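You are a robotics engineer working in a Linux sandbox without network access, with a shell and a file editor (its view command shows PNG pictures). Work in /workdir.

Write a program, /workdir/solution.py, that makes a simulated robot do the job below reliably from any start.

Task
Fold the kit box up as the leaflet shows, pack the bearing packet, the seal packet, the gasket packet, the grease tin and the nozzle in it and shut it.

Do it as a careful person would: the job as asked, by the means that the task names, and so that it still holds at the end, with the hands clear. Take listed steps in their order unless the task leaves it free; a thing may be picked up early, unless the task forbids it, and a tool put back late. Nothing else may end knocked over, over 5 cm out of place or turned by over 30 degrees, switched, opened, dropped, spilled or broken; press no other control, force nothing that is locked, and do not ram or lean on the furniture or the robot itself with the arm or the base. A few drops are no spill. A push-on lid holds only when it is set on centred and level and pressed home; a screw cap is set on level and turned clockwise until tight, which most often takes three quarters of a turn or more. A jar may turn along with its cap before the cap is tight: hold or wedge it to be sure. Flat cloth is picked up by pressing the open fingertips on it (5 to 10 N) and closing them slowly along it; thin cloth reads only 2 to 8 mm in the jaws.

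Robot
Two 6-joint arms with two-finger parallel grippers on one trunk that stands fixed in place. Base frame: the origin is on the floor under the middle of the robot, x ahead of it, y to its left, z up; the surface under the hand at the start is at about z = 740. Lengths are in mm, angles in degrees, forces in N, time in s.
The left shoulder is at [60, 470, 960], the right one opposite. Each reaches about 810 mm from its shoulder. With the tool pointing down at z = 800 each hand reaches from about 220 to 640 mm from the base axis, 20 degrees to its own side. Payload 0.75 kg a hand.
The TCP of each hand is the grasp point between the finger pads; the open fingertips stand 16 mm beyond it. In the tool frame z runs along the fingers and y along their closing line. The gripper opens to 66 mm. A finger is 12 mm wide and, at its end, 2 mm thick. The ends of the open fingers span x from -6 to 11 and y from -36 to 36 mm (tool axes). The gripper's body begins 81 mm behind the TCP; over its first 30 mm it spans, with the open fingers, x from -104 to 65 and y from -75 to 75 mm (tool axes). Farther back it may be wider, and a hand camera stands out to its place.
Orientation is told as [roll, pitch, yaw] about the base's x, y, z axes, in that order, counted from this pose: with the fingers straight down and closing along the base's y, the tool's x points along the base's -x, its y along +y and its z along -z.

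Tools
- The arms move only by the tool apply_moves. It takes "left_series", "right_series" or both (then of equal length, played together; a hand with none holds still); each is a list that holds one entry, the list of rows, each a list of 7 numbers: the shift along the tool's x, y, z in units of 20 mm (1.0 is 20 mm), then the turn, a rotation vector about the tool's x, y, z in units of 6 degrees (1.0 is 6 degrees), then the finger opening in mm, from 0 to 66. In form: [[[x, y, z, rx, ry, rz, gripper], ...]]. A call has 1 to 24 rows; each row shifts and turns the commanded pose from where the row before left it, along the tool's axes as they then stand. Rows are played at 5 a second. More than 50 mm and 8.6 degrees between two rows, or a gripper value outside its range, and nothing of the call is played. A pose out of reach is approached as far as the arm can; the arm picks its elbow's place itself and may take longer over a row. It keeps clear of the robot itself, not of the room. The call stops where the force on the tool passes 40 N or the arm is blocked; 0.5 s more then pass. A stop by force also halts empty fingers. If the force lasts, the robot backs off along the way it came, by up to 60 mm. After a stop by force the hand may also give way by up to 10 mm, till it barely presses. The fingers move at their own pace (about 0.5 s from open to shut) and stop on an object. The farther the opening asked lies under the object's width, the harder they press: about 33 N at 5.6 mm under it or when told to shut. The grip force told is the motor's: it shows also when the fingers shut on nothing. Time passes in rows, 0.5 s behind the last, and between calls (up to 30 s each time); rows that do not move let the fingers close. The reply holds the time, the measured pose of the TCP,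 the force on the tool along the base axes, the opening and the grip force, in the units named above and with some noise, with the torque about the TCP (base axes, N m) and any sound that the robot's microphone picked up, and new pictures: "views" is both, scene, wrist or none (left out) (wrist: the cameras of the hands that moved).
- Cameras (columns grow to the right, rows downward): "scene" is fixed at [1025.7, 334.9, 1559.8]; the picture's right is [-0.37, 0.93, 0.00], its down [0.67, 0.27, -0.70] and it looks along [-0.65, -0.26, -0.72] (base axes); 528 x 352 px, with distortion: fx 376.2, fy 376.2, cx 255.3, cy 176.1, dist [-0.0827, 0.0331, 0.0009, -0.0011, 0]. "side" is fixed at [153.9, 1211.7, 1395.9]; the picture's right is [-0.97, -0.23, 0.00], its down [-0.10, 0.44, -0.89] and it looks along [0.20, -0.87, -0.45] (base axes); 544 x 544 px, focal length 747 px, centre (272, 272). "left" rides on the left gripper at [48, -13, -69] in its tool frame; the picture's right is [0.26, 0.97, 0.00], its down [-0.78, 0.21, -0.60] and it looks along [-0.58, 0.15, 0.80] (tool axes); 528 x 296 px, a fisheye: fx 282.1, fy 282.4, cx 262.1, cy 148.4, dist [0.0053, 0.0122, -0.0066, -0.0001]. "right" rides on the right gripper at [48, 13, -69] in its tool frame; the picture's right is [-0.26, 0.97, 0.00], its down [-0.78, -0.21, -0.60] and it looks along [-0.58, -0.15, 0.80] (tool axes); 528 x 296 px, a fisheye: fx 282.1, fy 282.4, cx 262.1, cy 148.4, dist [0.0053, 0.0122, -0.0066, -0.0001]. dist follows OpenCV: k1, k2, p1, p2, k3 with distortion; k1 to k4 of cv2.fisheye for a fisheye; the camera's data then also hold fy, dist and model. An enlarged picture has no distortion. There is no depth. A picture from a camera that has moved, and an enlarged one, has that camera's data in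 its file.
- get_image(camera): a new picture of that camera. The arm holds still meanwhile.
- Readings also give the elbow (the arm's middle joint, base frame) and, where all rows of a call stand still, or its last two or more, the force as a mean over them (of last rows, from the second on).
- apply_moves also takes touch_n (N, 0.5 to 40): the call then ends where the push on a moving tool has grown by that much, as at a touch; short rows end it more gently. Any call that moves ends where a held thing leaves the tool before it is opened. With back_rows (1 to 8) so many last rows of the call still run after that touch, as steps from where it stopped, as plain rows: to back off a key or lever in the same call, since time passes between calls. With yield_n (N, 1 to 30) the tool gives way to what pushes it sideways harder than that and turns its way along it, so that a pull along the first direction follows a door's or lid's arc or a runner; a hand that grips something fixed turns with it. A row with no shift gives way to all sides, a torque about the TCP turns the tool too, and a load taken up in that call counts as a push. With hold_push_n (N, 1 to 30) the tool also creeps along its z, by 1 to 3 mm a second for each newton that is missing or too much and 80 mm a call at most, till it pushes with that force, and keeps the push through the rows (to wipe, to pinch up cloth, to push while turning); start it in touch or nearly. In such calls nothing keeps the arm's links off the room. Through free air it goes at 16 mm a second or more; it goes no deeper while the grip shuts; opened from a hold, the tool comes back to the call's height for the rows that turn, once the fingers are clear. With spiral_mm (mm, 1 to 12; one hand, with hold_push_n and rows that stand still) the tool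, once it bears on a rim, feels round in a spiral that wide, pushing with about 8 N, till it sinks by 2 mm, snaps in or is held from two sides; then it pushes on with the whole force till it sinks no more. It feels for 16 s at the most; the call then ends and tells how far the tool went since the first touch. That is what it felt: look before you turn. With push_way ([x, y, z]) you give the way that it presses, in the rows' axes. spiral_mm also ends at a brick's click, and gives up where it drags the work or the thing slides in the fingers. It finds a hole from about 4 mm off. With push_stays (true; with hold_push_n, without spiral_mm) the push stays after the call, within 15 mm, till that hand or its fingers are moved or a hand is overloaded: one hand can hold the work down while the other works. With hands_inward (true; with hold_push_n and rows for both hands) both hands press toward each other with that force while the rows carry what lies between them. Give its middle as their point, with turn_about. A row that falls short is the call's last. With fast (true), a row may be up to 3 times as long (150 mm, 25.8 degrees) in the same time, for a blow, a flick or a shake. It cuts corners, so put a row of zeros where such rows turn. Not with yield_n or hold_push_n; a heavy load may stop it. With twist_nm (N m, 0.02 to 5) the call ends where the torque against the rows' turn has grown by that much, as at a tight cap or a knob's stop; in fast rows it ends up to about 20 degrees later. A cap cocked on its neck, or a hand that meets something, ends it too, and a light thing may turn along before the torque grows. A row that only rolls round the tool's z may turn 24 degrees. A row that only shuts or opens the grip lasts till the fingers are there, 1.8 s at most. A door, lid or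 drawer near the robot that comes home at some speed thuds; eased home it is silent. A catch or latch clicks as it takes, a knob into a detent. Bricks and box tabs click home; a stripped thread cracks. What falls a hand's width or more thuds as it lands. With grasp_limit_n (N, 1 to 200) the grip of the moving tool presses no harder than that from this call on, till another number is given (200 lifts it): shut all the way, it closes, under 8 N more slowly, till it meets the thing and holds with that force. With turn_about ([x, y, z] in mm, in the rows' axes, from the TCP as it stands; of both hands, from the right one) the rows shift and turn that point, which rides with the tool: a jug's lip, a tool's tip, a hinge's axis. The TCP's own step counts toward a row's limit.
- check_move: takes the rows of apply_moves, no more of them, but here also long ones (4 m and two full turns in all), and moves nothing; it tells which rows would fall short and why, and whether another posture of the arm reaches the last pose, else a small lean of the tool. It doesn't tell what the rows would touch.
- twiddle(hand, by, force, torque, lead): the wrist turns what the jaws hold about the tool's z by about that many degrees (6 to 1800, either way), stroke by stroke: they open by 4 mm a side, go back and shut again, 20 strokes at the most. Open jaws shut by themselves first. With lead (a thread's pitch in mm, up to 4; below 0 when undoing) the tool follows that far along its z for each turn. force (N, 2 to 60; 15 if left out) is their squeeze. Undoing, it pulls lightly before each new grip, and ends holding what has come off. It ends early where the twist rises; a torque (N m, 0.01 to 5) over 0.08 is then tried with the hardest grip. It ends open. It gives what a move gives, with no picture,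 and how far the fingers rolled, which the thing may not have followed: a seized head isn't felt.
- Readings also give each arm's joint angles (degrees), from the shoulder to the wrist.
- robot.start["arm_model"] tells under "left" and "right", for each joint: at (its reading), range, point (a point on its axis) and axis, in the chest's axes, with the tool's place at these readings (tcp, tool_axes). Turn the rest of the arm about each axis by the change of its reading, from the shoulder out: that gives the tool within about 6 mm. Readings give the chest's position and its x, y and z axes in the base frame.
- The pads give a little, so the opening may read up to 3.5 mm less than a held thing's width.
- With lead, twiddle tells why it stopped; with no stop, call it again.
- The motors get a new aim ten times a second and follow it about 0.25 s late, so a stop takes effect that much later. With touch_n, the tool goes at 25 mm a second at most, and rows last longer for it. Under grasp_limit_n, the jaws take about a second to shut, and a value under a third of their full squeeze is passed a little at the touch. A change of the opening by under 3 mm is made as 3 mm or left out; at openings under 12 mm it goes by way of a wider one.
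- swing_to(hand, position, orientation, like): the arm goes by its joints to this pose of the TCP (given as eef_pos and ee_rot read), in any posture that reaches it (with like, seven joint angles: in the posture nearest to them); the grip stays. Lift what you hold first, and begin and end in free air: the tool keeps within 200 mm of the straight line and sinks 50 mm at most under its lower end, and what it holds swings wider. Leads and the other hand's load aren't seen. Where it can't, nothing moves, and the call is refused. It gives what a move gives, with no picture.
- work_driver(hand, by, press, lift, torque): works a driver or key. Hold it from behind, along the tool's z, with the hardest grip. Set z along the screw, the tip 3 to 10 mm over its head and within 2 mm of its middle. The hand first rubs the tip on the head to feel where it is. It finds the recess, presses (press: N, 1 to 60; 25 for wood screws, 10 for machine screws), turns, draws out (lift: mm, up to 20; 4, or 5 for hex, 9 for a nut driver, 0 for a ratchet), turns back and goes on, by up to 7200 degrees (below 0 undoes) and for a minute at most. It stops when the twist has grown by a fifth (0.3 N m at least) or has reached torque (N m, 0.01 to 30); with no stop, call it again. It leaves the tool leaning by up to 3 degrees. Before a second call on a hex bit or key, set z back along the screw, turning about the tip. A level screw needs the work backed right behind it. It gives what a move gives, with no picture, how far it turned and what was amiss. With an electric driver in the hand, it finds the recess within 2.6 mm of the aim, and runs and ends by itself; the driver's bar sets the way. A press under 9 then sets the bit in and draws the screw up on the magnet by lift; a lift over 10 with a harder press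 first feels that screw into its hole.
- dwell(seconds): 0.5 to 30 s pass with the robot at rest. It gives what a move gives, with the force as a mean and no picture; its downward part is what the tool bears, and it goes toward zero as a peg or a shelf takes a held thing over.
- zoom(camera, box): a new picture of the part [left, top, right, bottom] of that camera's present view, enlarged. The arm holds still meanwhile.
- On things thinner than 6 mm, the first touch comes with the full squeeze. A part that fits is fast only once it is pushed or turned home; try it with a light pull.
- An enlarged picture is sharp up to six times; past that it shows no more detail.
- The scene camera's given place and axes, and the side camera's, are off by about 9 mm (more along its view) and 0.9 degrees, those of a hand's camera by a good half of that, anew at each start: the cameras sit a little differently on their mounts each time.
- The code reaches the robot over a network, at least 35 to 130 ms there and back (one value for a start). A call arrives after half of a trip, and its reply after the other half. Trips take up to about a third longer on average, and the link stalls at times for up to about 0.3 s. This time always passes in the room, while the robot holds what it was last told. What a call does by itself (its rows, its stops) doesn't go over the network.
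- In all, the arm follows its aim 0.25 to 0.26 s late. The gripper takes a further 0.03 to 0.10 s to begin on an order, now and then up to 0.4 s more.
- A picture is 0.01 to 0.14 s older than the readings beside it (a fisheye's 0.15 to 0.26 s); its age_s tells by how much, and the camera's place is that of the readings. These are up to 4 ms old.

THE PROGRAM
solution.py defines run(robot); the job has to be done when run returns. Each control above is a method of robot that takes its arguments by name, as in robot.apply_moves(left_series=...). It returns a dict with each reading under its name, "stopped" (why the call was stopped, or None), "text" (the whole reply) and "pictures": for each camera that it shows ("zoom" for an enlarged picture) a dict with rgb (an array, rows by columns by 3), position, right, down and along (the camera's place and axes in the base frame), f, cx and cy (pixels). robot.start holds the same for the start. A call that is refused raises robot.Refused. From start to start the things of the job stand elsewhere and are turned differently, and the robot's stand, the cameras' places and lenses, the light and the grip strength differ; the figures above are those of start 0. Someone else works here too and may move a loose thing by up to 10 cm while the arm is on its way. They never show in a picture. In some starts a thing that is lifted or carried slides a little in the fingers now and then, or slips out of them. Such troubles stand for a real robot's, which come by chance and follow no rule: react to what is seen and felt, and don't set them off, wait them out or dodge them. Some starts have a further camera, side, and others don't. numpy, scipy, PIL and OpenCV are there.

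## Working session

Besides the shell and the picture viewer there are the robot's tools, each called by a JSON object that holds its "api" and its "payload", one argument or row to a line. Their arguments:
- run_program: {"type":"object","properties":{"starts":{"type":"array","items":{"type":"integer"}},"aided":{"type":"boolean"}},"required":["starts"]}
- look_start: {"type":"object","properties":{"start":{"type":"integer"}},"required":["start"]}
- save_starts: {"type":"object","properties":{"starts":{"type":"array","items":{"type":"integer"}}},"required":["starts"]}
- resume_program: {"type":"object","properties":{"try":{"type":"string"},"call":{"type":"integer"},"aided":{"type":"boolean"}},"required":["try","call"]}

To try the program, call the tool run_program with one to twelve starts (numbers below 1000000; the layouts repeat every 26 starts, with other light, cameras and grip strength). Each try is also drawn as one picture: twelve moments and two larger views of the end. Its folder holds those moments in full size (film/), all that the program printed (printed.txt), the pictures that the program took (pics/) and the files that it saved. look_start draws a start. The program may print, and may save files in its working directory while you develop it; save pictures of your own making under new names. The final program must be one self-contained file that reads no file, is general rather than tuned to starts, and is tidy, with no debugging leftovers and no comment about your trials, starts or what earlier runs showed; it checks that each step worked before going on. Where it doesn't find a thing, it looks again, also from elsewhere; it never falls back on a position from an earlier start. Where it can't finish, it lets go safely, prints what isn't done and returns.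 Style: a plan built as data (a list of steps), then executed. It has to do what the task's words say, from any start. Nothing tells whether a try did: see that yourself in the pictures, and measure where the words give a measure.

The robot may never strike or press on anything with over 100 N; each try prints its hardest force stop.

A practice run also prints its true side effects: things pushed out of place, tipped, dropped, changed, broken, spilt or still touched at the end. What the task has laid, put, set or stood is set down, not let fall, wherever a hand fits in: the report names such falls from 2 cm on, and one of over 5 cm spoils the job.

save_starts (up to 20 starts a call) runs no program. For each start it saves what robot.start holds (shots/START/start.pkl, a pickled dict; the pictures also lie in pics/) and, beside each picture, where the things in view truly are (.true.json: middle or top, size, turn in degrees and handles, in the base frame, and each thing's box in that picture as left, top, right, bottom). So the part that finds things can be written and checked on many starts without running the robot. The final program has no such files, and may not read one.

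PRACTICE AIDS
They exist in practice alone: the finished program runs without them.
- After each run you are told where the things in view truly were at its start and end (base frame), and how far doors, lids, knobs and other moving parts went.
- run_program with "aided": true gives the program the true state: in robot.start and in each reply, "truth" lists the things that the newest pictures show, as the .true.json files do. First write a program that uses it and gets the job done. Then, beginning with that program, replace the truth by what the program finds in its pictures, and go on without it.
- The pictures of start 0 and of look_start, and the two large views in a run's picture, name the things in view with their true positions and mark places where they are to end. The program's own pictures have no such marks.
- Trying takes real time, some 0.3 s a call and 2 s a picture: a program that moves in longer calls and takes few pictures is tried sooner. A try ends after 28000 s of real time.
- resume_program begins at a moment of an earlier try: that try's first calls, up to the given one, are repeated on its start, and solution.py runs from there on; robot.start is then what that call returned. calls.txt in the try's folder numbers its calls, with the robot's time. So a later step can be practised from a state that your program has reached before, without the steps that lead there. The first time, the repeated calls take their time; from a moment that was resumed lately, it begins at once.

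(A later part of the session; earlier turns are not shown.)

```bash
cd /workdir; ls; ls dev tmp | head -100; wc -l dev/*.py
```

```text
__pycache__
dev
old
pics
runs
shots
solution.py
start0
tmp
dev:
box.py
build.sh
calib.py
core.py
devkit.py
fold.py
job.py
pack.py
parts.py
plan.py
track.py
vision.py

tmp:
an.py
cal.py
crop.py
dev_058
dev_061
dev_062
dev_063
dev_064
dry.py
dry2.py
e.py
ed1.py
ed2.py
ed3.py
ed4.py
ed5.py
ed6.py
ed7.py
ed8.py
edlib.py
fing.py
fits.pkl
lg
lg.sh
lid.py
m.png
mont.py
o.png
o1
o2
ov.py
ov0.png
ov1.png
ov2.png
over.py
rect.png
rect.py
shots.py
sides.py
stiff.py
t.py
t2.py
t3.py
t4.py
t5.py
top.py
views.py
x1.py
x2.py
    68 dev/box.py
    67 dev/calib.py
   387 dev/core.py
    85 dev/devkit.py
   721 dev/fold.py
    84 dev/job.py
   278 dev/pack.py
   114 dev/parts.py
    66 dev/plan.py
   203 dev/track.py
   204 dev/vision.py
  2277 total
```

```bash
cd /workdir; cat dev/fold.py
```

```text
# ---------------------------------------------------------------- holding and sliding the box

PROPS = [((0, 30), (0, -200)), ((0, 100), (60, -140)), ((0, 100), (-60, -140)), ((-40, 60), (-60, -180))]


def rest_angle(peak):
    """The angle that a crease springs back to."""
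    return 0.6 * max(peak - 12, 0)


def prop_pose(arm, point, lean=0.0):
    """Shut fingertips on a point, leaning away from the shoulder as far as the reach asks."""
    lean = max(lean, (np.linalg.norm(point[:2] - arm.shoulder[:2]) - 550) / 3.2)
    return placed(point, tool_axes(leaning(arm.away(point), lean), -arm.away(point)), TIP)


def stand_pose(box, point, toward, lean):
    """Shut fingertips on a point of the box, pointing toward its front (1) or back (-1), the camera on the robot's side."""
    return placed(box.at(*point), tool_axes(leaning(box.way(0, toward), lean), box.way(-1, 0)), TIP)


def hold_down(rig, spots, force):
    """Stand shut fingertips on {arm: pose} and press."""
    for arm, pose in spots.items():
        rig.travel(arm, pose.shifted(HOVER * EZ), 0)
    rig.play({arm: rig.line(arm, [pose.shifted(8 * EZ)]) for arm, pose in spots.items()}, rest=1)
    for arm in spots:
        rig.settle(arm, 2)
    rig.play({arm: rig.line(arm, [pose, pose], pace=4, push=[NO_PUSH, -force * EZ]) for arm, pose in spots.items()})


def lift_off(rig, *arms):
    """Take the press off and rise."""
    rig.play({arm: rig.line(arm, [arm.eased().shifted(up * EZ) for up in (0, 12, HOVER)]) for arm in arms})


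def steady(rig, arm, way, within=2.0):
    """Push harder or less along a level direction, till the fingertips have got to where they were sent."""
    for _ in range(2):
        miss = (arm.target()(TIP) - arm.pose()(TIP)) @ way
        if abs(miss) > within:
            rig.move(arm, arm.target(), push=arm.push + way * np.clip(miss / 3.5, -1.5, 1.5), rest=2)


def held_up(arm):
    """How far the fingertips stay above where they were sent."""
    return arm.pose()(TIP)[2] - arm.target()(TIP)[2]


def way_home(job):
    """The box at each stage of its way to the working place."""
    step = np.r_[job.home[:2] - job.box.place[:2], wrap(job.home[2] - job.box.place[2])]
    count = int(max(np.linalg.norm(step[:2]), 4 * abs(step[2])) / 8) + 2
    return [Box(job.box.place + step * i / count) for i in range(count + 1)]


def slide_box(job):
    """Slide the box to its working place under the fingertips of both hands."""
    rig, boxes = job.rig, way_home(job)

    def awkwardness(spots):
        tips = [(arm, box.at(*spot)) for arm, spot in zip((job.fore, job.aft), spots) for box in boxes]
        return max(max(np.linalg.norm(tip[:2] - arm.shoulder[:2]) - 660, 5 * (285 - tip[0]), 0) for arm, tip in tips)

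    spots = min(PROPS if job.box.angles["front wall"] < 5 else PROPS[::3], key=awkwardness)
    ways = {arm: [prop_pose(arm, box.at(*spot, CARD)) for box in boxes] for arm, spot in zip((job.fore, job.aft), spots)}
    job.make_way(job.fore)
    hold_down(rig, {arm: way[0] for arm, way in ways.items()}, 9)
    tracks = {}
    for arm, way in ways.items():
        pushes = [3 * unit(b(TIP) - a(TIP) + 1e-6) - 9 * EZ for a, b in zip(way, way[1:])]
        tracks[arm] = [rig.line(arm, [pose], push=push)[-1] for pose, push in zip(way, pushes[:1] + pushes)]
    rig.play(tracks, rest=1)
    for _ in range(2):
        misses = {arm: (way[-1](TIP) - arm.pose()(TIP)) * (1, 1, 0) for arm, way in ways.items()}
        log("   slide miss", *[miss[:2].round() for miss in misses.values()])  # dev
        if max(map(np.linalg.norm, misses.values())) > 5:
            rig.play({arm: rig.line(arm, [way[-1]], push=arm.push + np.clip(misses[arm] / 6, -2, 2)) for arm, way in ways.items()}, rest=2)
    job.box.place = job.home.copy()
    lift_off(rig, *ways)


def centre_box(job, arm=None):
    """Bring the box to its working place if it has strayed."""
    for slides in range(6):
        stray = max(np.linalg.norm(job.box.place[:2] - job.home[:2]), 4 * abs(wrap(job.box.place[2] - job.home[2])))
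        if stray < (8 if job.retrying and slides == 0 else 16):
            return
        slide_box(job)
        job.look(arm or job.fore)
    raise Failed("the box doesn't slide to its working place")


# ---------------------------------------------------------------- folding a flap that lies on the bench

RECESS = 5.8
LEVEL = -2.7
SQUEEZES = [11, 18, 30, 24, 30, 30, 14, 30]
STANCES = {"near side": ((0, 1), 50), "far side": ((0, 1), 45), "inner wall": ((-1, 0), 0), "lid flap": ((-1, 0), 0),
           "near wing": ((0, -1), 0), "far wing": ((0, -1), 0)}


class Straddle:
    """A hand over a crease: one fingertip presses the panel inside it, the other works the flap.

    The hand rolls about the pressing fingertip, which stands 'inside' mm from the crease."""

    def __init__(self, rig, arm, box, name):
        (_, point, out, _), (eye, along) = PANELS[name], STANCES[name]
        self.rig, self.arm, self.eye, self.out = rig, arm, box.way(*eye), box.way(*out)
        self.crease = box.at(*point) + along * self.eye
        self.width, self.angle = FLAP_WIDTH[name.split()[-1]], max(box.angles[name], 0)
        self.press = float(np.clip(25 + 11 * self.out @ arm.away(self.crease), 17, 33 if self.angle < 5 else 26))
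        self.inside = self.bias = 0.0
        self.slant = min([*range(0, 25, 2), -4, -8], key=self.strain)

    def strain(self, slant):
        """How hard a whole stroke is for the arm if the hand also leans along the crease by 'slant'."""
        self.slant = slant
        stroke = [self.pose(roll, 66 - 0.7 * roll).shifted(-(5 + roll * (10 + self.angle / 2) / 38) * self.out) for roll in (0, 14, 26, 38)]
        return max(self.arm.strain([self.pose(0, 66, HOVER).shifted(-5 * self.out)] + stroke), 0.7)

    def pose(self, roll, opening, height=CARD):
        c, s = cos_sin(roll + self.bias)
        tip = self.crease - self.inside * self.out + height * EZ
        axes = tool_axes(leaning(self.out, roll + self.bias) - np.tan(np.radians(self.slant)) * self.eye, self.eye)
        return placed(tip + (c * self.out + s * EZ) * opening / 2, axes, TIP + 4.8 * np.sign(self.slant) * EX)

    def edge(self, roll, angle):
        """The flap's outer corner, across the jaws and up the fingers from the pressing fingertip."""
        (c, s), (cr, sr) = cos_sin(angle), cos_sin(roll)
        corner = vec(self.inside + self.width * c + s * CARD / 2, self.width * s - (1 + c) * CARD / 2)
        return corner @ (cr, sr), corner @ (-sr, cr)

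    def opening(self, roll, angle):
        """The opening at which the outer finger holds the flap at this angle."""
        across, up = self.edge(roll, angle)
        at_edge = across - np.tan(np.radians(RECESS)) * max(up, 0)
        if angle < roll + 80:
            return at_edge
        c, s = cos_sin(angle)
        return max(at_edge, (self.inside * s + CARD / 2 * (1 + c)) / max(cos_sin(angle - roll)[1], 0.05))

    def carried(self, roll):
        """The stage at this roll while the flap's edge doesn't slide on the finger."""
        angles = np.arange(self.angle, 110)
        angle = np.interp(self.edge(LEVEL, self.angle)[1], [self.edge(roll, a)[1] for a in angles], angles)
        return roll, self.opening(roll, angle)

    def go(self, stages, press, grip=None, lead=0.0, **options):
        """Move through (roll, opening) stages; the fingers are told 'grip', or 'lead' mm less than the opening. False if cut short."""
        grips = [float(np.clip(opening - lead, 0, 66)) for _, opening in stages] if grip is None else grip
        try:
            return self.rig.move(self.arm, [self.pose(*stage) for stage in stages], grips, 8, 4.5, -press * EZ, **options)
        except Failed:
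            return False

    def land(self, span, press):
        """Come down astride the flap, its edge 'span' mm from the pressing fingertip."""
        self.inside = min(span - self.opening(LEVEL, max(self.angle - 3, 0)), self.width + 1)
        self.rig.travel(self.arm, self.pose(0, 66, HOVER), 66)
        self.rig.move(self.arm, self.pose(LEVEL, 66, 10), 66)
        self.rig.settle(self.arm, 1.5)
        return self.go([(LEVEL, 66)], 0) and self.go([(LEVEL, 66)], press)

    def leave(self):
        """Ease the press, open the fingers about the pressing one, roll back and rise."""
        width, along = self.arm.width, self.arm.target().R[:, 2]
        roll = np.degrees(np.arctan2(along @ self.out, -along[2])) - self.bias
        self.inside -= (self.arm.pose().p - self.pose(roll, width).p) @ self.out
        self.go([(roll, width)], 9, lead=1)
        self.go([(roll, opening) for opening in np.linspace(width, 66, int((66 - width) / 4) + 2)[1:]] + [(0, 66)], 9)
        self.rig.move(self.arm, [self.pose(0, 66), self.pose(0, 66, HOVER)], 66)

    def catch(self):
        """Close the fingers on the flap's edge. If they miss it, roll toward the finger that slid and try again."""
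        for _ in range(4):
            if not self.go([self.carried(LEVEL)], self.press, 46, rest=5, grasp_limit_n=9):
                return False
            if self.arm.width > 53:
                return True
            slid = (self.arm.pose().p - self.pose(LEVEL, self.arm.width).p) @ self.out
            log("   missed", round(self.bias, 1), self.arm.width, "slid", round(slid))  # dev
            self.go([(LEVEL, 66)], 9, rest=2)
            self.bias += 1.4 if slid > 11 else -1.4
            self.go([(LEVEL, 66)], self.press)
        return False

    def lift(self, squeeze):
        """Catch the edge of a low flap and roll it up as far as the arm reaches."""
        arm = self.arm
        if self.land(63, self.press) and self.catch():
            caught = arm.width  # dev
            breaking = [self.carried(roll) for roll in np.r_[-2, -2, np.arange(-1, 16, 1.5)]]
            if self.go(breaking, self.press, arm.width - 12, grasp_limit_n=squeeze) and arm.squeeze > 3:
                stages = [self.carried(roll) for roll in np.arange(16, 47, 2.0)]
                stages = [stage for stage in stages if arm.solve(self.pose(*stage).shifted(-12 * self.out)) is not None]
                self.go(stages or breaking[-1:], self.press, arm.width - 16, grasp_limit_n=10)
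            log("   lift", self.slant, squeeze, round(self.press), "caught", caught, "end", arm.width, arm.squeeze)  # dev
        self.leave()

    def fold(self, peak):
        """Close the fingers on a flap that stands clear of the bench till it is bent to 'peak', or as far as the jaws allow."""
        press = min(self.press, 22)
        if self.land(62, press):
            peak = min(peak, 62 + 3 * self.inside)
            way = np.linspace((LEVEL, self.angle), (LEVEL, self.angle + 22), 5)
            stages = [(roll, self.opening(roll, angle)) for roll, angle in way]
            if self.go(stages, press, lead=2, rest=1, grasp_limit_n=16):
                if self.arm.width < stages[-1][1] + 5:
                    way = np.r_[np.linspace(way[-1], (33, peak - 22), 10)[1:], np.linspace((33, peak - 22), (29, peak), 5)[1:]]
                    self.go([(roll, self.opening(roll, angle)) for roll, angle in way], press, lead=6, rest=2, grasp_limit_n=30)
                else:
                    self.go([self.carried(roll) for roll in np.arange(0, 45, 2.0)], press, self.arm.width - 10, grasp_limit_n=10)
            log("   fold", round(self.inside), round(peak), "end", self.arm.width, self.arm.squeeze)  # dev
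        self.leave()


def raise_flap(job, name, peak, enough):
    """Work a flap that lies on the bench, stroke by stroke, till it rests at 'enough' degrees."""
    arm, stalls = job.aft if PANELS[name][0] == "lid" else job.fore, 0
    for _ in range(10):
        before = job.box.angles[name]
        if before >= enough - 2 * min(stalls, 3):
            return
        centre_box(job, arm)
        job.make_way(arm)
        hand = Straddle(job.rig, arm, job.box, name)
        if before < 28:
            job.expect({name: before + 15})
            hand.lift(SQUEEZES[stalls % len(SQUEEZES)])
        else:
            job.expect({name: max(before, 65)})
            hand.fold(peak)
        job.look(arm)
        stalls += job.box.angles[name] < before + 5
    raise Failed(f"the {name} doesn't stay up")


def pinch(rig, arm, grasp, opening, squeeze, back=50):
    """Come in along the fingers and shut them on the card."""
    rig.travel(arm, grasp.shifted(-back * grasp.R[:, 2]), opening)
    rig.move(arm, grasp, pace=12)
    rig.move(arm, grasp, 0, rest=2, grasp_limit_n=squeeze)
    log("   pinch", arm.width, arm.squeeze)  # dev


def unpinch(rig, arm, opening, back=50):
    here = arm.target()
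    rig.move(arm, here, opening, rest=1)
    rig.move(arm, here.shifted(-back * here.R[:, 2]))


def break_far_crease(job):
    """Hold the far side flat and tip the blank up by the near side, which makes the far crease give."""
    rig, box, arm = job.rig, job.box, job.fore
    if box.angles["far side"] < 6:
        centre_box(job)
        frame = box.frames({"near side": 75})["near side"]
        along = frame.R @ unit(vec(1, -0.45, 0))
        grasp = placed(frame(vec(-133.2, 40, CARD / 2)) + 26 * along, tool_axes(along, frame.R @ EY), TIP)
        rig.travel(arm, grasp.shifted(-50 * along), 36)
        hold_down(rig, {job.aft: prop_pose(job.aft, box.at(120, -88, CARD), 10)}, 22)
        job.expect({"far side": 10, "near side": box.angles["near side"], "far wing": 10})
        pinch(rig, arm, grasp, 36, 20)
        arc = [grasp.about(box.at(86.5, 0, CARD / 2), np.cross(EZ, box.way(1, 0)), a) for a in np.arange(3, 55, 3)]
        arc = [pose for pose in arc if arm.strain([pose]) < 1.05]
        log("   arc", 3 * len(arc))  # dev
        rig.move(arm, arc, rest=1)
        rig.move(arm, arc[::-2] + [grasp])
        unpinch(rig, arm, 36)
        lift_off(rig, job.aft)
        job.look(arm)
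    if box.angles["far side"] < 4:
        raise Failed("the far side's crease hasn't given")


# ---------------------------------------------------------------- the ears

def turn_ear(job, arm, name, peak=150):
    """Pinch an ear by its top edge and swing it in about its crease, with its side upright."""
    rig, box = job.rig, job.box
    side, (x, y), (_, out), _ = PANELS[name]

    def pose(side_angle, angle, eye):
        spot = box.frames({side: side_angle, name: angle})[name](vec(np.sign(x) * 116.5, y + out * 31, CARD / 2))
        outward, away = box.frames({side: 90, name: angle})[name].R @ (out * EY), arm.away(spot) * (x > 0)
        return placed(spot, tool_axes(0.18 * (outward @ away) * outward + 0.06 * away - EZ, eye * outward), TIP)

    angles = np.linspace(box.angles[name], peak, 19)
    eye = min((1, -1), key=lambda eye: arm.strain(pose(90, angle, eye) for angle in angles))
    pinch(rig, arm, pose(max(box.angles[side], 80), angles[0], eye), 44, 12, 45)
    rig.move(arm, [pose(88, angle, eye) for angle in angles[1:]], spin=8.4, rest=1)
    rig.move(arm, [pose(80, angle, eye) for angle in np.linspace(peak, rest_angle(peak), 9)[1:]], spin=8.4)
< truncated lines 297-412 >
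...op, inner))))
        outer = frames["front wall"](vec(x, 81.5 + up, 0))
        across = frames["inner wall"](vec(x, 165, 0)) - outer if lean is None else opening * box.way(0, *cos_sin(180 - lean))
        return placed(outer + across / 2, tool_axes(np.cross(box.way(box.flip, 0), across), box.way(-1, 0)), TIP), np.linalg.norm(across)

    def fold(start, end, push):
        poses, openings = zip(*(stage(*each) for each in np.linspace(start, end, 6)))
        rig.move(arm, list(poses), list(openings), push=list(np.linspace(arm.push, push, 7)[1:]), rest=2, grasp_limit_n=30)
        trace(job, f"fold {end[0]} {arm.push @ box.way(0, 1):.1f}")  # dev
        return end

    def squeeze():
        for opening, height in ((22, 22), (16, 20), (11, 19), (9, 18)):
            grasp = placed(box.at(x, 83 - opening / 2, height), tool_axes(-EZ, box.way(-1, 0)), TIP)
            rig.move(arm, grasp, opening - 7, pace=2, push=-6 * EZ, rest=2, grasp_limit_n=200)
        for _ in range(4):
            trace(job, "squeezed")  # dev
            if not 10.5 < arm.width < 24 or held_up(arm) > 27:
                break
            rig.move(arm, grasp, arm.width + 6, push=-9 * EZ, rest=3)
            rig.move(arm, grasp, 0, push=-9 * EZ, rest=4)
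        return 6 < arm.width < 15 and held_up(arm) < 18

    lean = float(np.clip(46 + 0.6 * (76 - top - inner), 38, 56))
    way = [stage(angle, top, inner, 42, lean)[0] for angle in np.linspace(wall - 12, 92, 14)]
    rig.travel(arm, way[0].shifted(-50 * way[0].R[:, 2]), 66)
    rig.move(arm, way[0], pace=12)
    rig.move(arm, way[1:], push=[box.way(0, -force) for force in np.linspace(0.2, 3, 13)], rest=2)
    steady(rig, arm, box.way(0, 1), 3)
    trace(job, f"stood {arm.push @ box.way(0, 1):.1f}")  # dev
    rig.move(arm, way[-1], 45, push=arm.push, rest=2, grasp_limit_n=30)
    top = max(top, 13)
    last = fold((91, top, min(inner, 106 - top), 42), (91, top, 110 - top, 42), box.way(0, -2, -1.5))
    for back in (78, 75, 80):
        last = fold(last, (back, top, 203 - back - top, 41), box.way(0, 0.8, -3.5))
        for end, sideways in (((82, 15, 116, 38), 0), ((85, 17, 125, 33), 0), ((90, 20, 132, 27), -1)):
            steady(rig, arm, box.way(0, 1))
            last = fold(last, end, arm.push * (1, 1, 0) + box.way(0, sideways, -4.5))
        if held_up(arm) < 19 and squeeze():
            return
    raise Failed("the inner wall hasn't come down over the ears")


def press_tabs_home(job):
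    """Press on the doubled wall's top with one hand while the other squeezes and loosens it, till the tabs click."""
    rig, box, fore, aft = job.rig, job.box, job.fore, job.aft
    axes, seen_at, crest, landed = tool_axes(leaning(box.way(1, 0.35), 28), box.way(0.35, -1)), fore.pose().p, 79.0, False
    hold = fore.eased()
    rig.travel(aft, placed(box.at(-88, 36, 103), axes, TIP), 0)
    for press in (30, 32, 34, 29, 35, 32, 35, 32):
        try:
            rig.move(fore, hold, 15, rest=2, grasp_limit_n=5)
            rig.move(fore, hold, 0, rest=8, grasp_limit_n=5)
            if not landed:
                top = placed(box.at(-68, crest + (fore.pose().p - seen_at) @ box.way(0, 1), 51), axes, TIP)
                rig.move(aft, top.shifted(10 * EZ), pace=10)
                rig.settle(aft)
                rig.move(aft, top, pace=3, rest=1)
            for force in (12, press):
                rig.move(aft, top, push=-force * EZ, rest=3)
                across, height = (aft.pose()(TIP) - top(TIP)) @ np.column_stack([box.way(0, 1), EZ])
                landed = height > -6
                if not landed:
                    crest += 2.5 if across < 0 else -2.5
                    rig.move(aft, [aft.eased(), aft.eased().shifted(12 * EZ)], rest=1)
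                    break
            trace(job, f"pressed {crest}")  # dev
            if landed:
                rig.move(fore, hold, 0, rest=5, grasp_limit_n=30)
                rig.move(fore, hold, 14, rest=5, grasp_limit_n=5)
                if "click" in rig.heard:
                    break
                rig.move(fore, hold, 20, push=-4 * EZ, rest=4)
                rig.move(aft, top, push=-2 * EZ, rest=1)
                rig.move(fore, hold, 0, rest=5, grasp_limit_n=30)
                trace(job, "again")  # dev
        except Stopped:
            pass
    if "click" in rig.heard and landed:
        try:
            rig.move(fore, hold, 18, rest=3)
            rig.move(aft, top, push=-27 * EZ, rest=4)
            trace(job, "seated")  # dev
        except Stopped:
            pass
    clear = aft.eased().shifted(14 * EZ)
    rig.move(aft, [aft.eased(), clear, clear.shifted(box.way(-30, -35, 35))])
    rig.move(fore, hold, 24, rest=2)
    job.make_way(fore)
    lift_off(rig, fore)


def lock_front_wall(job):
    """Fold the wall's top and the inner wall down over the ears, and lock the tabs in the base."""
    rig, box = job.rig, job.box
    job.finished |= set(TRAY)
    if box.angles["front wall"] < 85:
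        centre_box(job)
        job.make_way(job.aft)
        hold_down(rig, {job.aft: stand_pose(box, (-4, -48, CARD), 1, 30)}, 22)
        sprung = {"front wall": 52, "wall top": max(box.angles["wall top"], 12), "inner wall": 82, **{name: box.angles[name] for name in TRAY}}
        try:
            rig.heard = ""
            roll_wall_over(job, 45)
            lift_off(rig, job.aft)
            box.angles.update(TRAY, **dict(zip(FRONT, (91, 59, 121))))
            job.finished |= set(FRONT)
            sprung["wall top"] = 38
            job.look(job.aft, -110)
            press_tabs_home(job)
            if "click" not in rig.heard:
                raise Failed("the tabs haven't clicked")
        finally:
            job.finished -= set(FRONT)
            box.angles.update(sprung)
            job.expect({**LOCKED, **TRAY} if "click" in rig.heard else sprung)
        job.look(job.fore)
    if box.angles["front wall"] < 85:
        raise Failed("the front wall hasn't locked")
    box.angles.update(LOCKED)
    job.finished |= set(FRONT)


# ---------------------------------------------------------------- the back wall and the lid

RAISED = {"back wall": 37, "lid": 8}
SPRUNG = {"back wall": 50, "lid": 53}
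SHUT = {"back wall": 88, "lid": 92}


def crease_flap(job):
    """Fold the lid's flap up, and back a little if it stands too steep to rub on the front wall and hold the lid."""
    rig, box, arm = job.rig, job.box, job.aft
    raise_flap(job, "lid flap", 126, 57)
    if box.angles["lid flap"] > 79:
        way = [stand_pose(box, box.base().inverse()(box.frames({"lid flap": angle})["lid flap"](vec(0, -314, CARD))), -1, 20)
               for angle in np.linspace(box.angles["lid flap"] + 25, 36, 10)]
        job.make_way(job.fore)
        hold_down(rig, {job.fore: prop_pose(job.fore, box.at(0, -20, CARD))}, 14)
        job.expect({"lid flap": 68})
        rig.travel(arm, way[0].shifted(50 * EZ), 0)
        rig.move(arm, way, pace=12, rest=2)
        rig.move(arm, way[::-3] + [way[0].shifted(50 * EZ)])
        lift_off(rig, job.fore)
        job.look(arm)
    if box.angles["lid flap"] > 84:
        raise Failed("the flap stands too steep")


def on_lid(box, wall, lid, back, lean=25):
    """Steep shut fingers with their tips on the lid's outside, so far from its crease."""
    return stand_pose(box, box.base().inverse()(box.frames({"back wall": wall, "lid": lid})["lid"](vec(-25, -129 - back, 0))), 1, lean)


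def behind_lid(box, wall, lid, off=0.0):
    """Steep shut fingers behind the lid's end, or on its top once it leans forward."""
    edge = box.frames({"back wall": wall, "lid": lid})["lid"](vec(-25, -282.6, -2 - off))
    c, s = cos_sin(max(wall + lid, 90))
    return stand_pose(box, box.base().inverse()(edge) + 28 * vec(0, c, -s), 1, 25)


def reach_behind(job, pose):
    job.rig.travel(job.aft, pose.shifted(job.box.way(0, -30, 90)), 0)
    job.rig.move(job.aft, [pose.shifted(job.box.way(0, -30, -5)), pose])


def push_lid(job, *corners, **options):
    """Lead the lid from behind along straight lines through (back wall, lid) angles."""
    way = [stage for a, b in zip(corners, corners[1:]) for stage in np.linspace(a, b, int(np.abs(np.subtract(b, a)).sum() / 5.5) + 2)[1:]]
    job.rig.move(job.aft, [behind_lid(job.box, *stage) for stage in way], **options)


def raise_back_wall(job):
    """Hold the tray down, lift the lid by its near wing, then push it from behind till the back wall stands and the lid's crease gives."""
    rig, box, arm = job.rig, job.box, job.aft

    def pose(wall, lid):
        frame = box.frames({"back wall": wall, "lid": lid})["near wing"]
        return placed(frame(vec(-100, -225, CARD / 2)), tool_axes(leaning(box.way(0, 1), 40 - 0.5 * (wall + lid)), box.way(0, -1)), TIP)

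    job.finished |= {"lid flap", "near wing", "far wing"}
    if box.angles["back wall"] < 10:
        centre_box(job, arm)
    job.make_way(job.fore)
    hold_down(rig, {job.fore: stand_pose(box, (45, 27, CARD), -1, 20)}, 22)
    if box.angles["back wall"] < 20:
        job.expect({"back wall": 25, "lid": 0})
        pinch(rig, arm, pose(box.angles["back wall"], box.angles["lid"]), 36, 14, 55)
        pulls = [np.interp(i, (0, 1, 6), (1, 2.5, 0.7)) * EZ for i in range(13)]
        rig.move(arm, [pose(wall, 3) for wall in np.linspace(box.angles["back wall"], 66, 14)[1:]], push=pulls, rest=1)
        trace(job, "lifted")  # dev
        rig.move(arm, [pose(wall, 0) for wall in np.linspace(66, 30, 7)[1:]])
        unpinch(rig, arm, 30, 55)
        job.look(arm)
        if box.angles["back wall"] < 12:
            raise Failed("the back wall's crease hasn't given")
    reach_behind(job, behind_lid(box, box.angles["back wall"], box.angles["lid"]))
    job.expect(RAISED)
    push_lid(job, (box.angles["back wall"], box.angles["lid"]), (90, 0), rest=1)
    push_lid(job, (90, 0), (90, 28), push=box.way(0, 2), rest=1)
    trace(job, "broken")  # dev
    push_lid(job, (90, 28), (90, 8), (40, 6))
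    rig.move(arm, [arm.target().shifted(box.way(0, -25)), arm.target().shifted(box.way(0, -30, 70))])
    box.angles.update(job.guesses[0])
    lift_off(rig, job.fore)
    job.look(arm)
    if box.angles["back wall"] < 20:
        raise Failed("the back wall doesn't stay up")


def lid_gap(box, shots):
    """The degrees that the lid lacks of lying level: there its print looks alike from both sides. 90 if it stands open."""
    spots = np.dstack([*np.meshgrid(np.arange(-66.0, 67), np.arange(-259.0, -146)), np.zeros((113, 133))])
    views = [(View(picture, pose), np.dstack([picture["rgb"].mean(2), fingers]).astype("f4")) for picture, pose, fingers in shots[:2]]
    slips = np.hypot(*np.meshgrid(np.arange(-5, 6), np.arange(-5, 6)))

    def likeness(gap):
        points = box.frames({"back wall": 88, "lid": 92 - gap})["lid"](spots)
        patches = [sample(image, view.project(points)) for view, image in views]
        a, b = ((cv2.GaussianBlur(patch, (0, 0), 1.5) - cv2.GaussianBlur(patch, (0, 0), 4))[..., 0]
                * (ndimage.maximum_filter(patch[..., 1], 17) < 0.1) for patch in patches)
        return np.max(cv2.matchTemplate(a, b[5:-5, 5:-5], cv2.TM_CCORR_NORMED) - 0.006 * slips**2)

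    score, gap = max((likeness(gap), gap) for gap in np.arange(-6.0, 15))
    log("   lid", round(float(score), 2), gap)  # dev
    return gap if score > 0.42 else 90.0


def look_at_lid(job):
    """Find out how the lid stands; gives its gap."""
    job.expect(SHUT, SPRUNG)
    gap = lid_gap(job.box, job.look(job.fore, 0))
    if gap < 90:
        job.box.angles.update(SHUT, lid=92 - gap)
    else:
        job.expect(SPRUNG, RAISED)
        job.look(job.aft)
    return gap


def lower_lid(job):
    """Bring the lid down from behind till the wings are in, while the other hand keeps the box from sliding."""
    rig, box, fore, aft = job.rig, job.box, job.fore, job.aft
    wall, lid = box.angles["back wall"], box.angles["lid"]
    hold_down(rig, {fore: stand_pose(box, (20, 77, 51), -1, 52)}, 12)
    if lid < 35:
        reach_behind(job, behind_lid(box, wall, lid))
        push_lid(job, (wall, lid), (88, max(lid, 10)), (88, 58), rest=1)
    else:
        way = [on_lid(box, *angles, 30, 42) for angles in np.linspace((wall - 8, lid), (89, lid + 11), 9)]
        reach_behind(job, way[0])
        rig.move(aft, way, push=box.way(0, 1.2), rest=1)
        trace(job, "wall up")  # dev
        rig.move(aft, [on_lid(box, 89, lid + 11, 55, 36), on_lid(box, 89, 61, 90, 30), behind_lid(box, 88, 64)], pace=7, rest=1)
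    trace(job, "half")  # dev
    if np.linalg.norm(fore.pose().p - fore.target().p) > 14:
        raise Failed("the box has slid")


def tuck_flap(job):
    """Bend the lid's flap back with one hand and lower the lid with the other, till the flap's edge is behind the front wall."""
    rig, box, fore, aft = job.rig, job.box, job.fore, job.aft

    def pose(lid, flap, down):
        point = box.frames({"back wall": 88, "lid": lid - 2.3, "lid flap": flap})["lid flap"](vec(20, -282.6 - down, 0))
        return stand_pose(box, box.base().inverse()(point), -1, 52)

    clear = stand_pose(box, (20, 110, 92), -1, 52)
    rig.move(fore, [fore.eased(), stand_pose(box, (20, 104, 72), -1, 52), clear])
    for bend in (114, 120, 126):
        push_lid(job, (88, 64), (88, 70), rest=1)
        if held_up(aft) > 14:
            raise Failed("the wings don't go in")
        way = [pose(70, flap, 27) for flap in np.linspace(box.angles["lid flap"] - 12, bend, 7)]
        rig.move(fore, way, pace=8, push=[box.way(0, -force) for force in np.linspace(0, 1.2, 7)], rest=1)
        steady(rig, fore, box.way(0, 1), 3)
        trace(job, "tucked")  # dev
        way = np.linspace((70, bend, 27), (85, bend - 4, 18), 8)[1:]
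        rig.play({fore: rig.line(fore, [pose(*stage) for stage in way], push=fore.push),
                  aft: rig.line(aft, [behind_lid(box, 88, stage[0]) for stage in way])}, rest=1)
        trace(job, "entered")  # dev
        entered = held_up(aft) < 10
        rig.move(fore, clear)
        if entered:
            return
    raise Failed("the flap doesn't go in")


def shut_lid(job):
    """Lower the lid, tuck its flap in and press it home; see that it stays shut with the hands clear."""
    rig, box, fore, aft = job.rig, job.box, job.fore, job.aft
    gap = look_at_lid(job) if job.retrying else 90
    for presses in range(3):
        if gap <= 1 + presses:
            return
        job.make_way(fore)
        job.expect(SHUT, SPRUNG, RAISED)
        if gap == 90:
            lower_lid(job)
            tuck_flap(job)
        else:
            rig.travel(aft, behind_lid(box, 88, 72), 0)
        for push in ((0, 0, -3), (0, 0, -8), (0, -3.5, -12)):
            rig.move(aft, behind_lid(box, 89, 91, -2), pace=4, push=box.way(*push), rest=2)
        trace(job, "home")  # dev
        rig.move(aft, [aft.eased(), aft.eased().shifted(20 * EZ)], pace=3)
        lift_off(rig, aft)
        gap = look_at_lid(job)
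    if gap > 3:
        raise Failed("the lid isn't shut")
```

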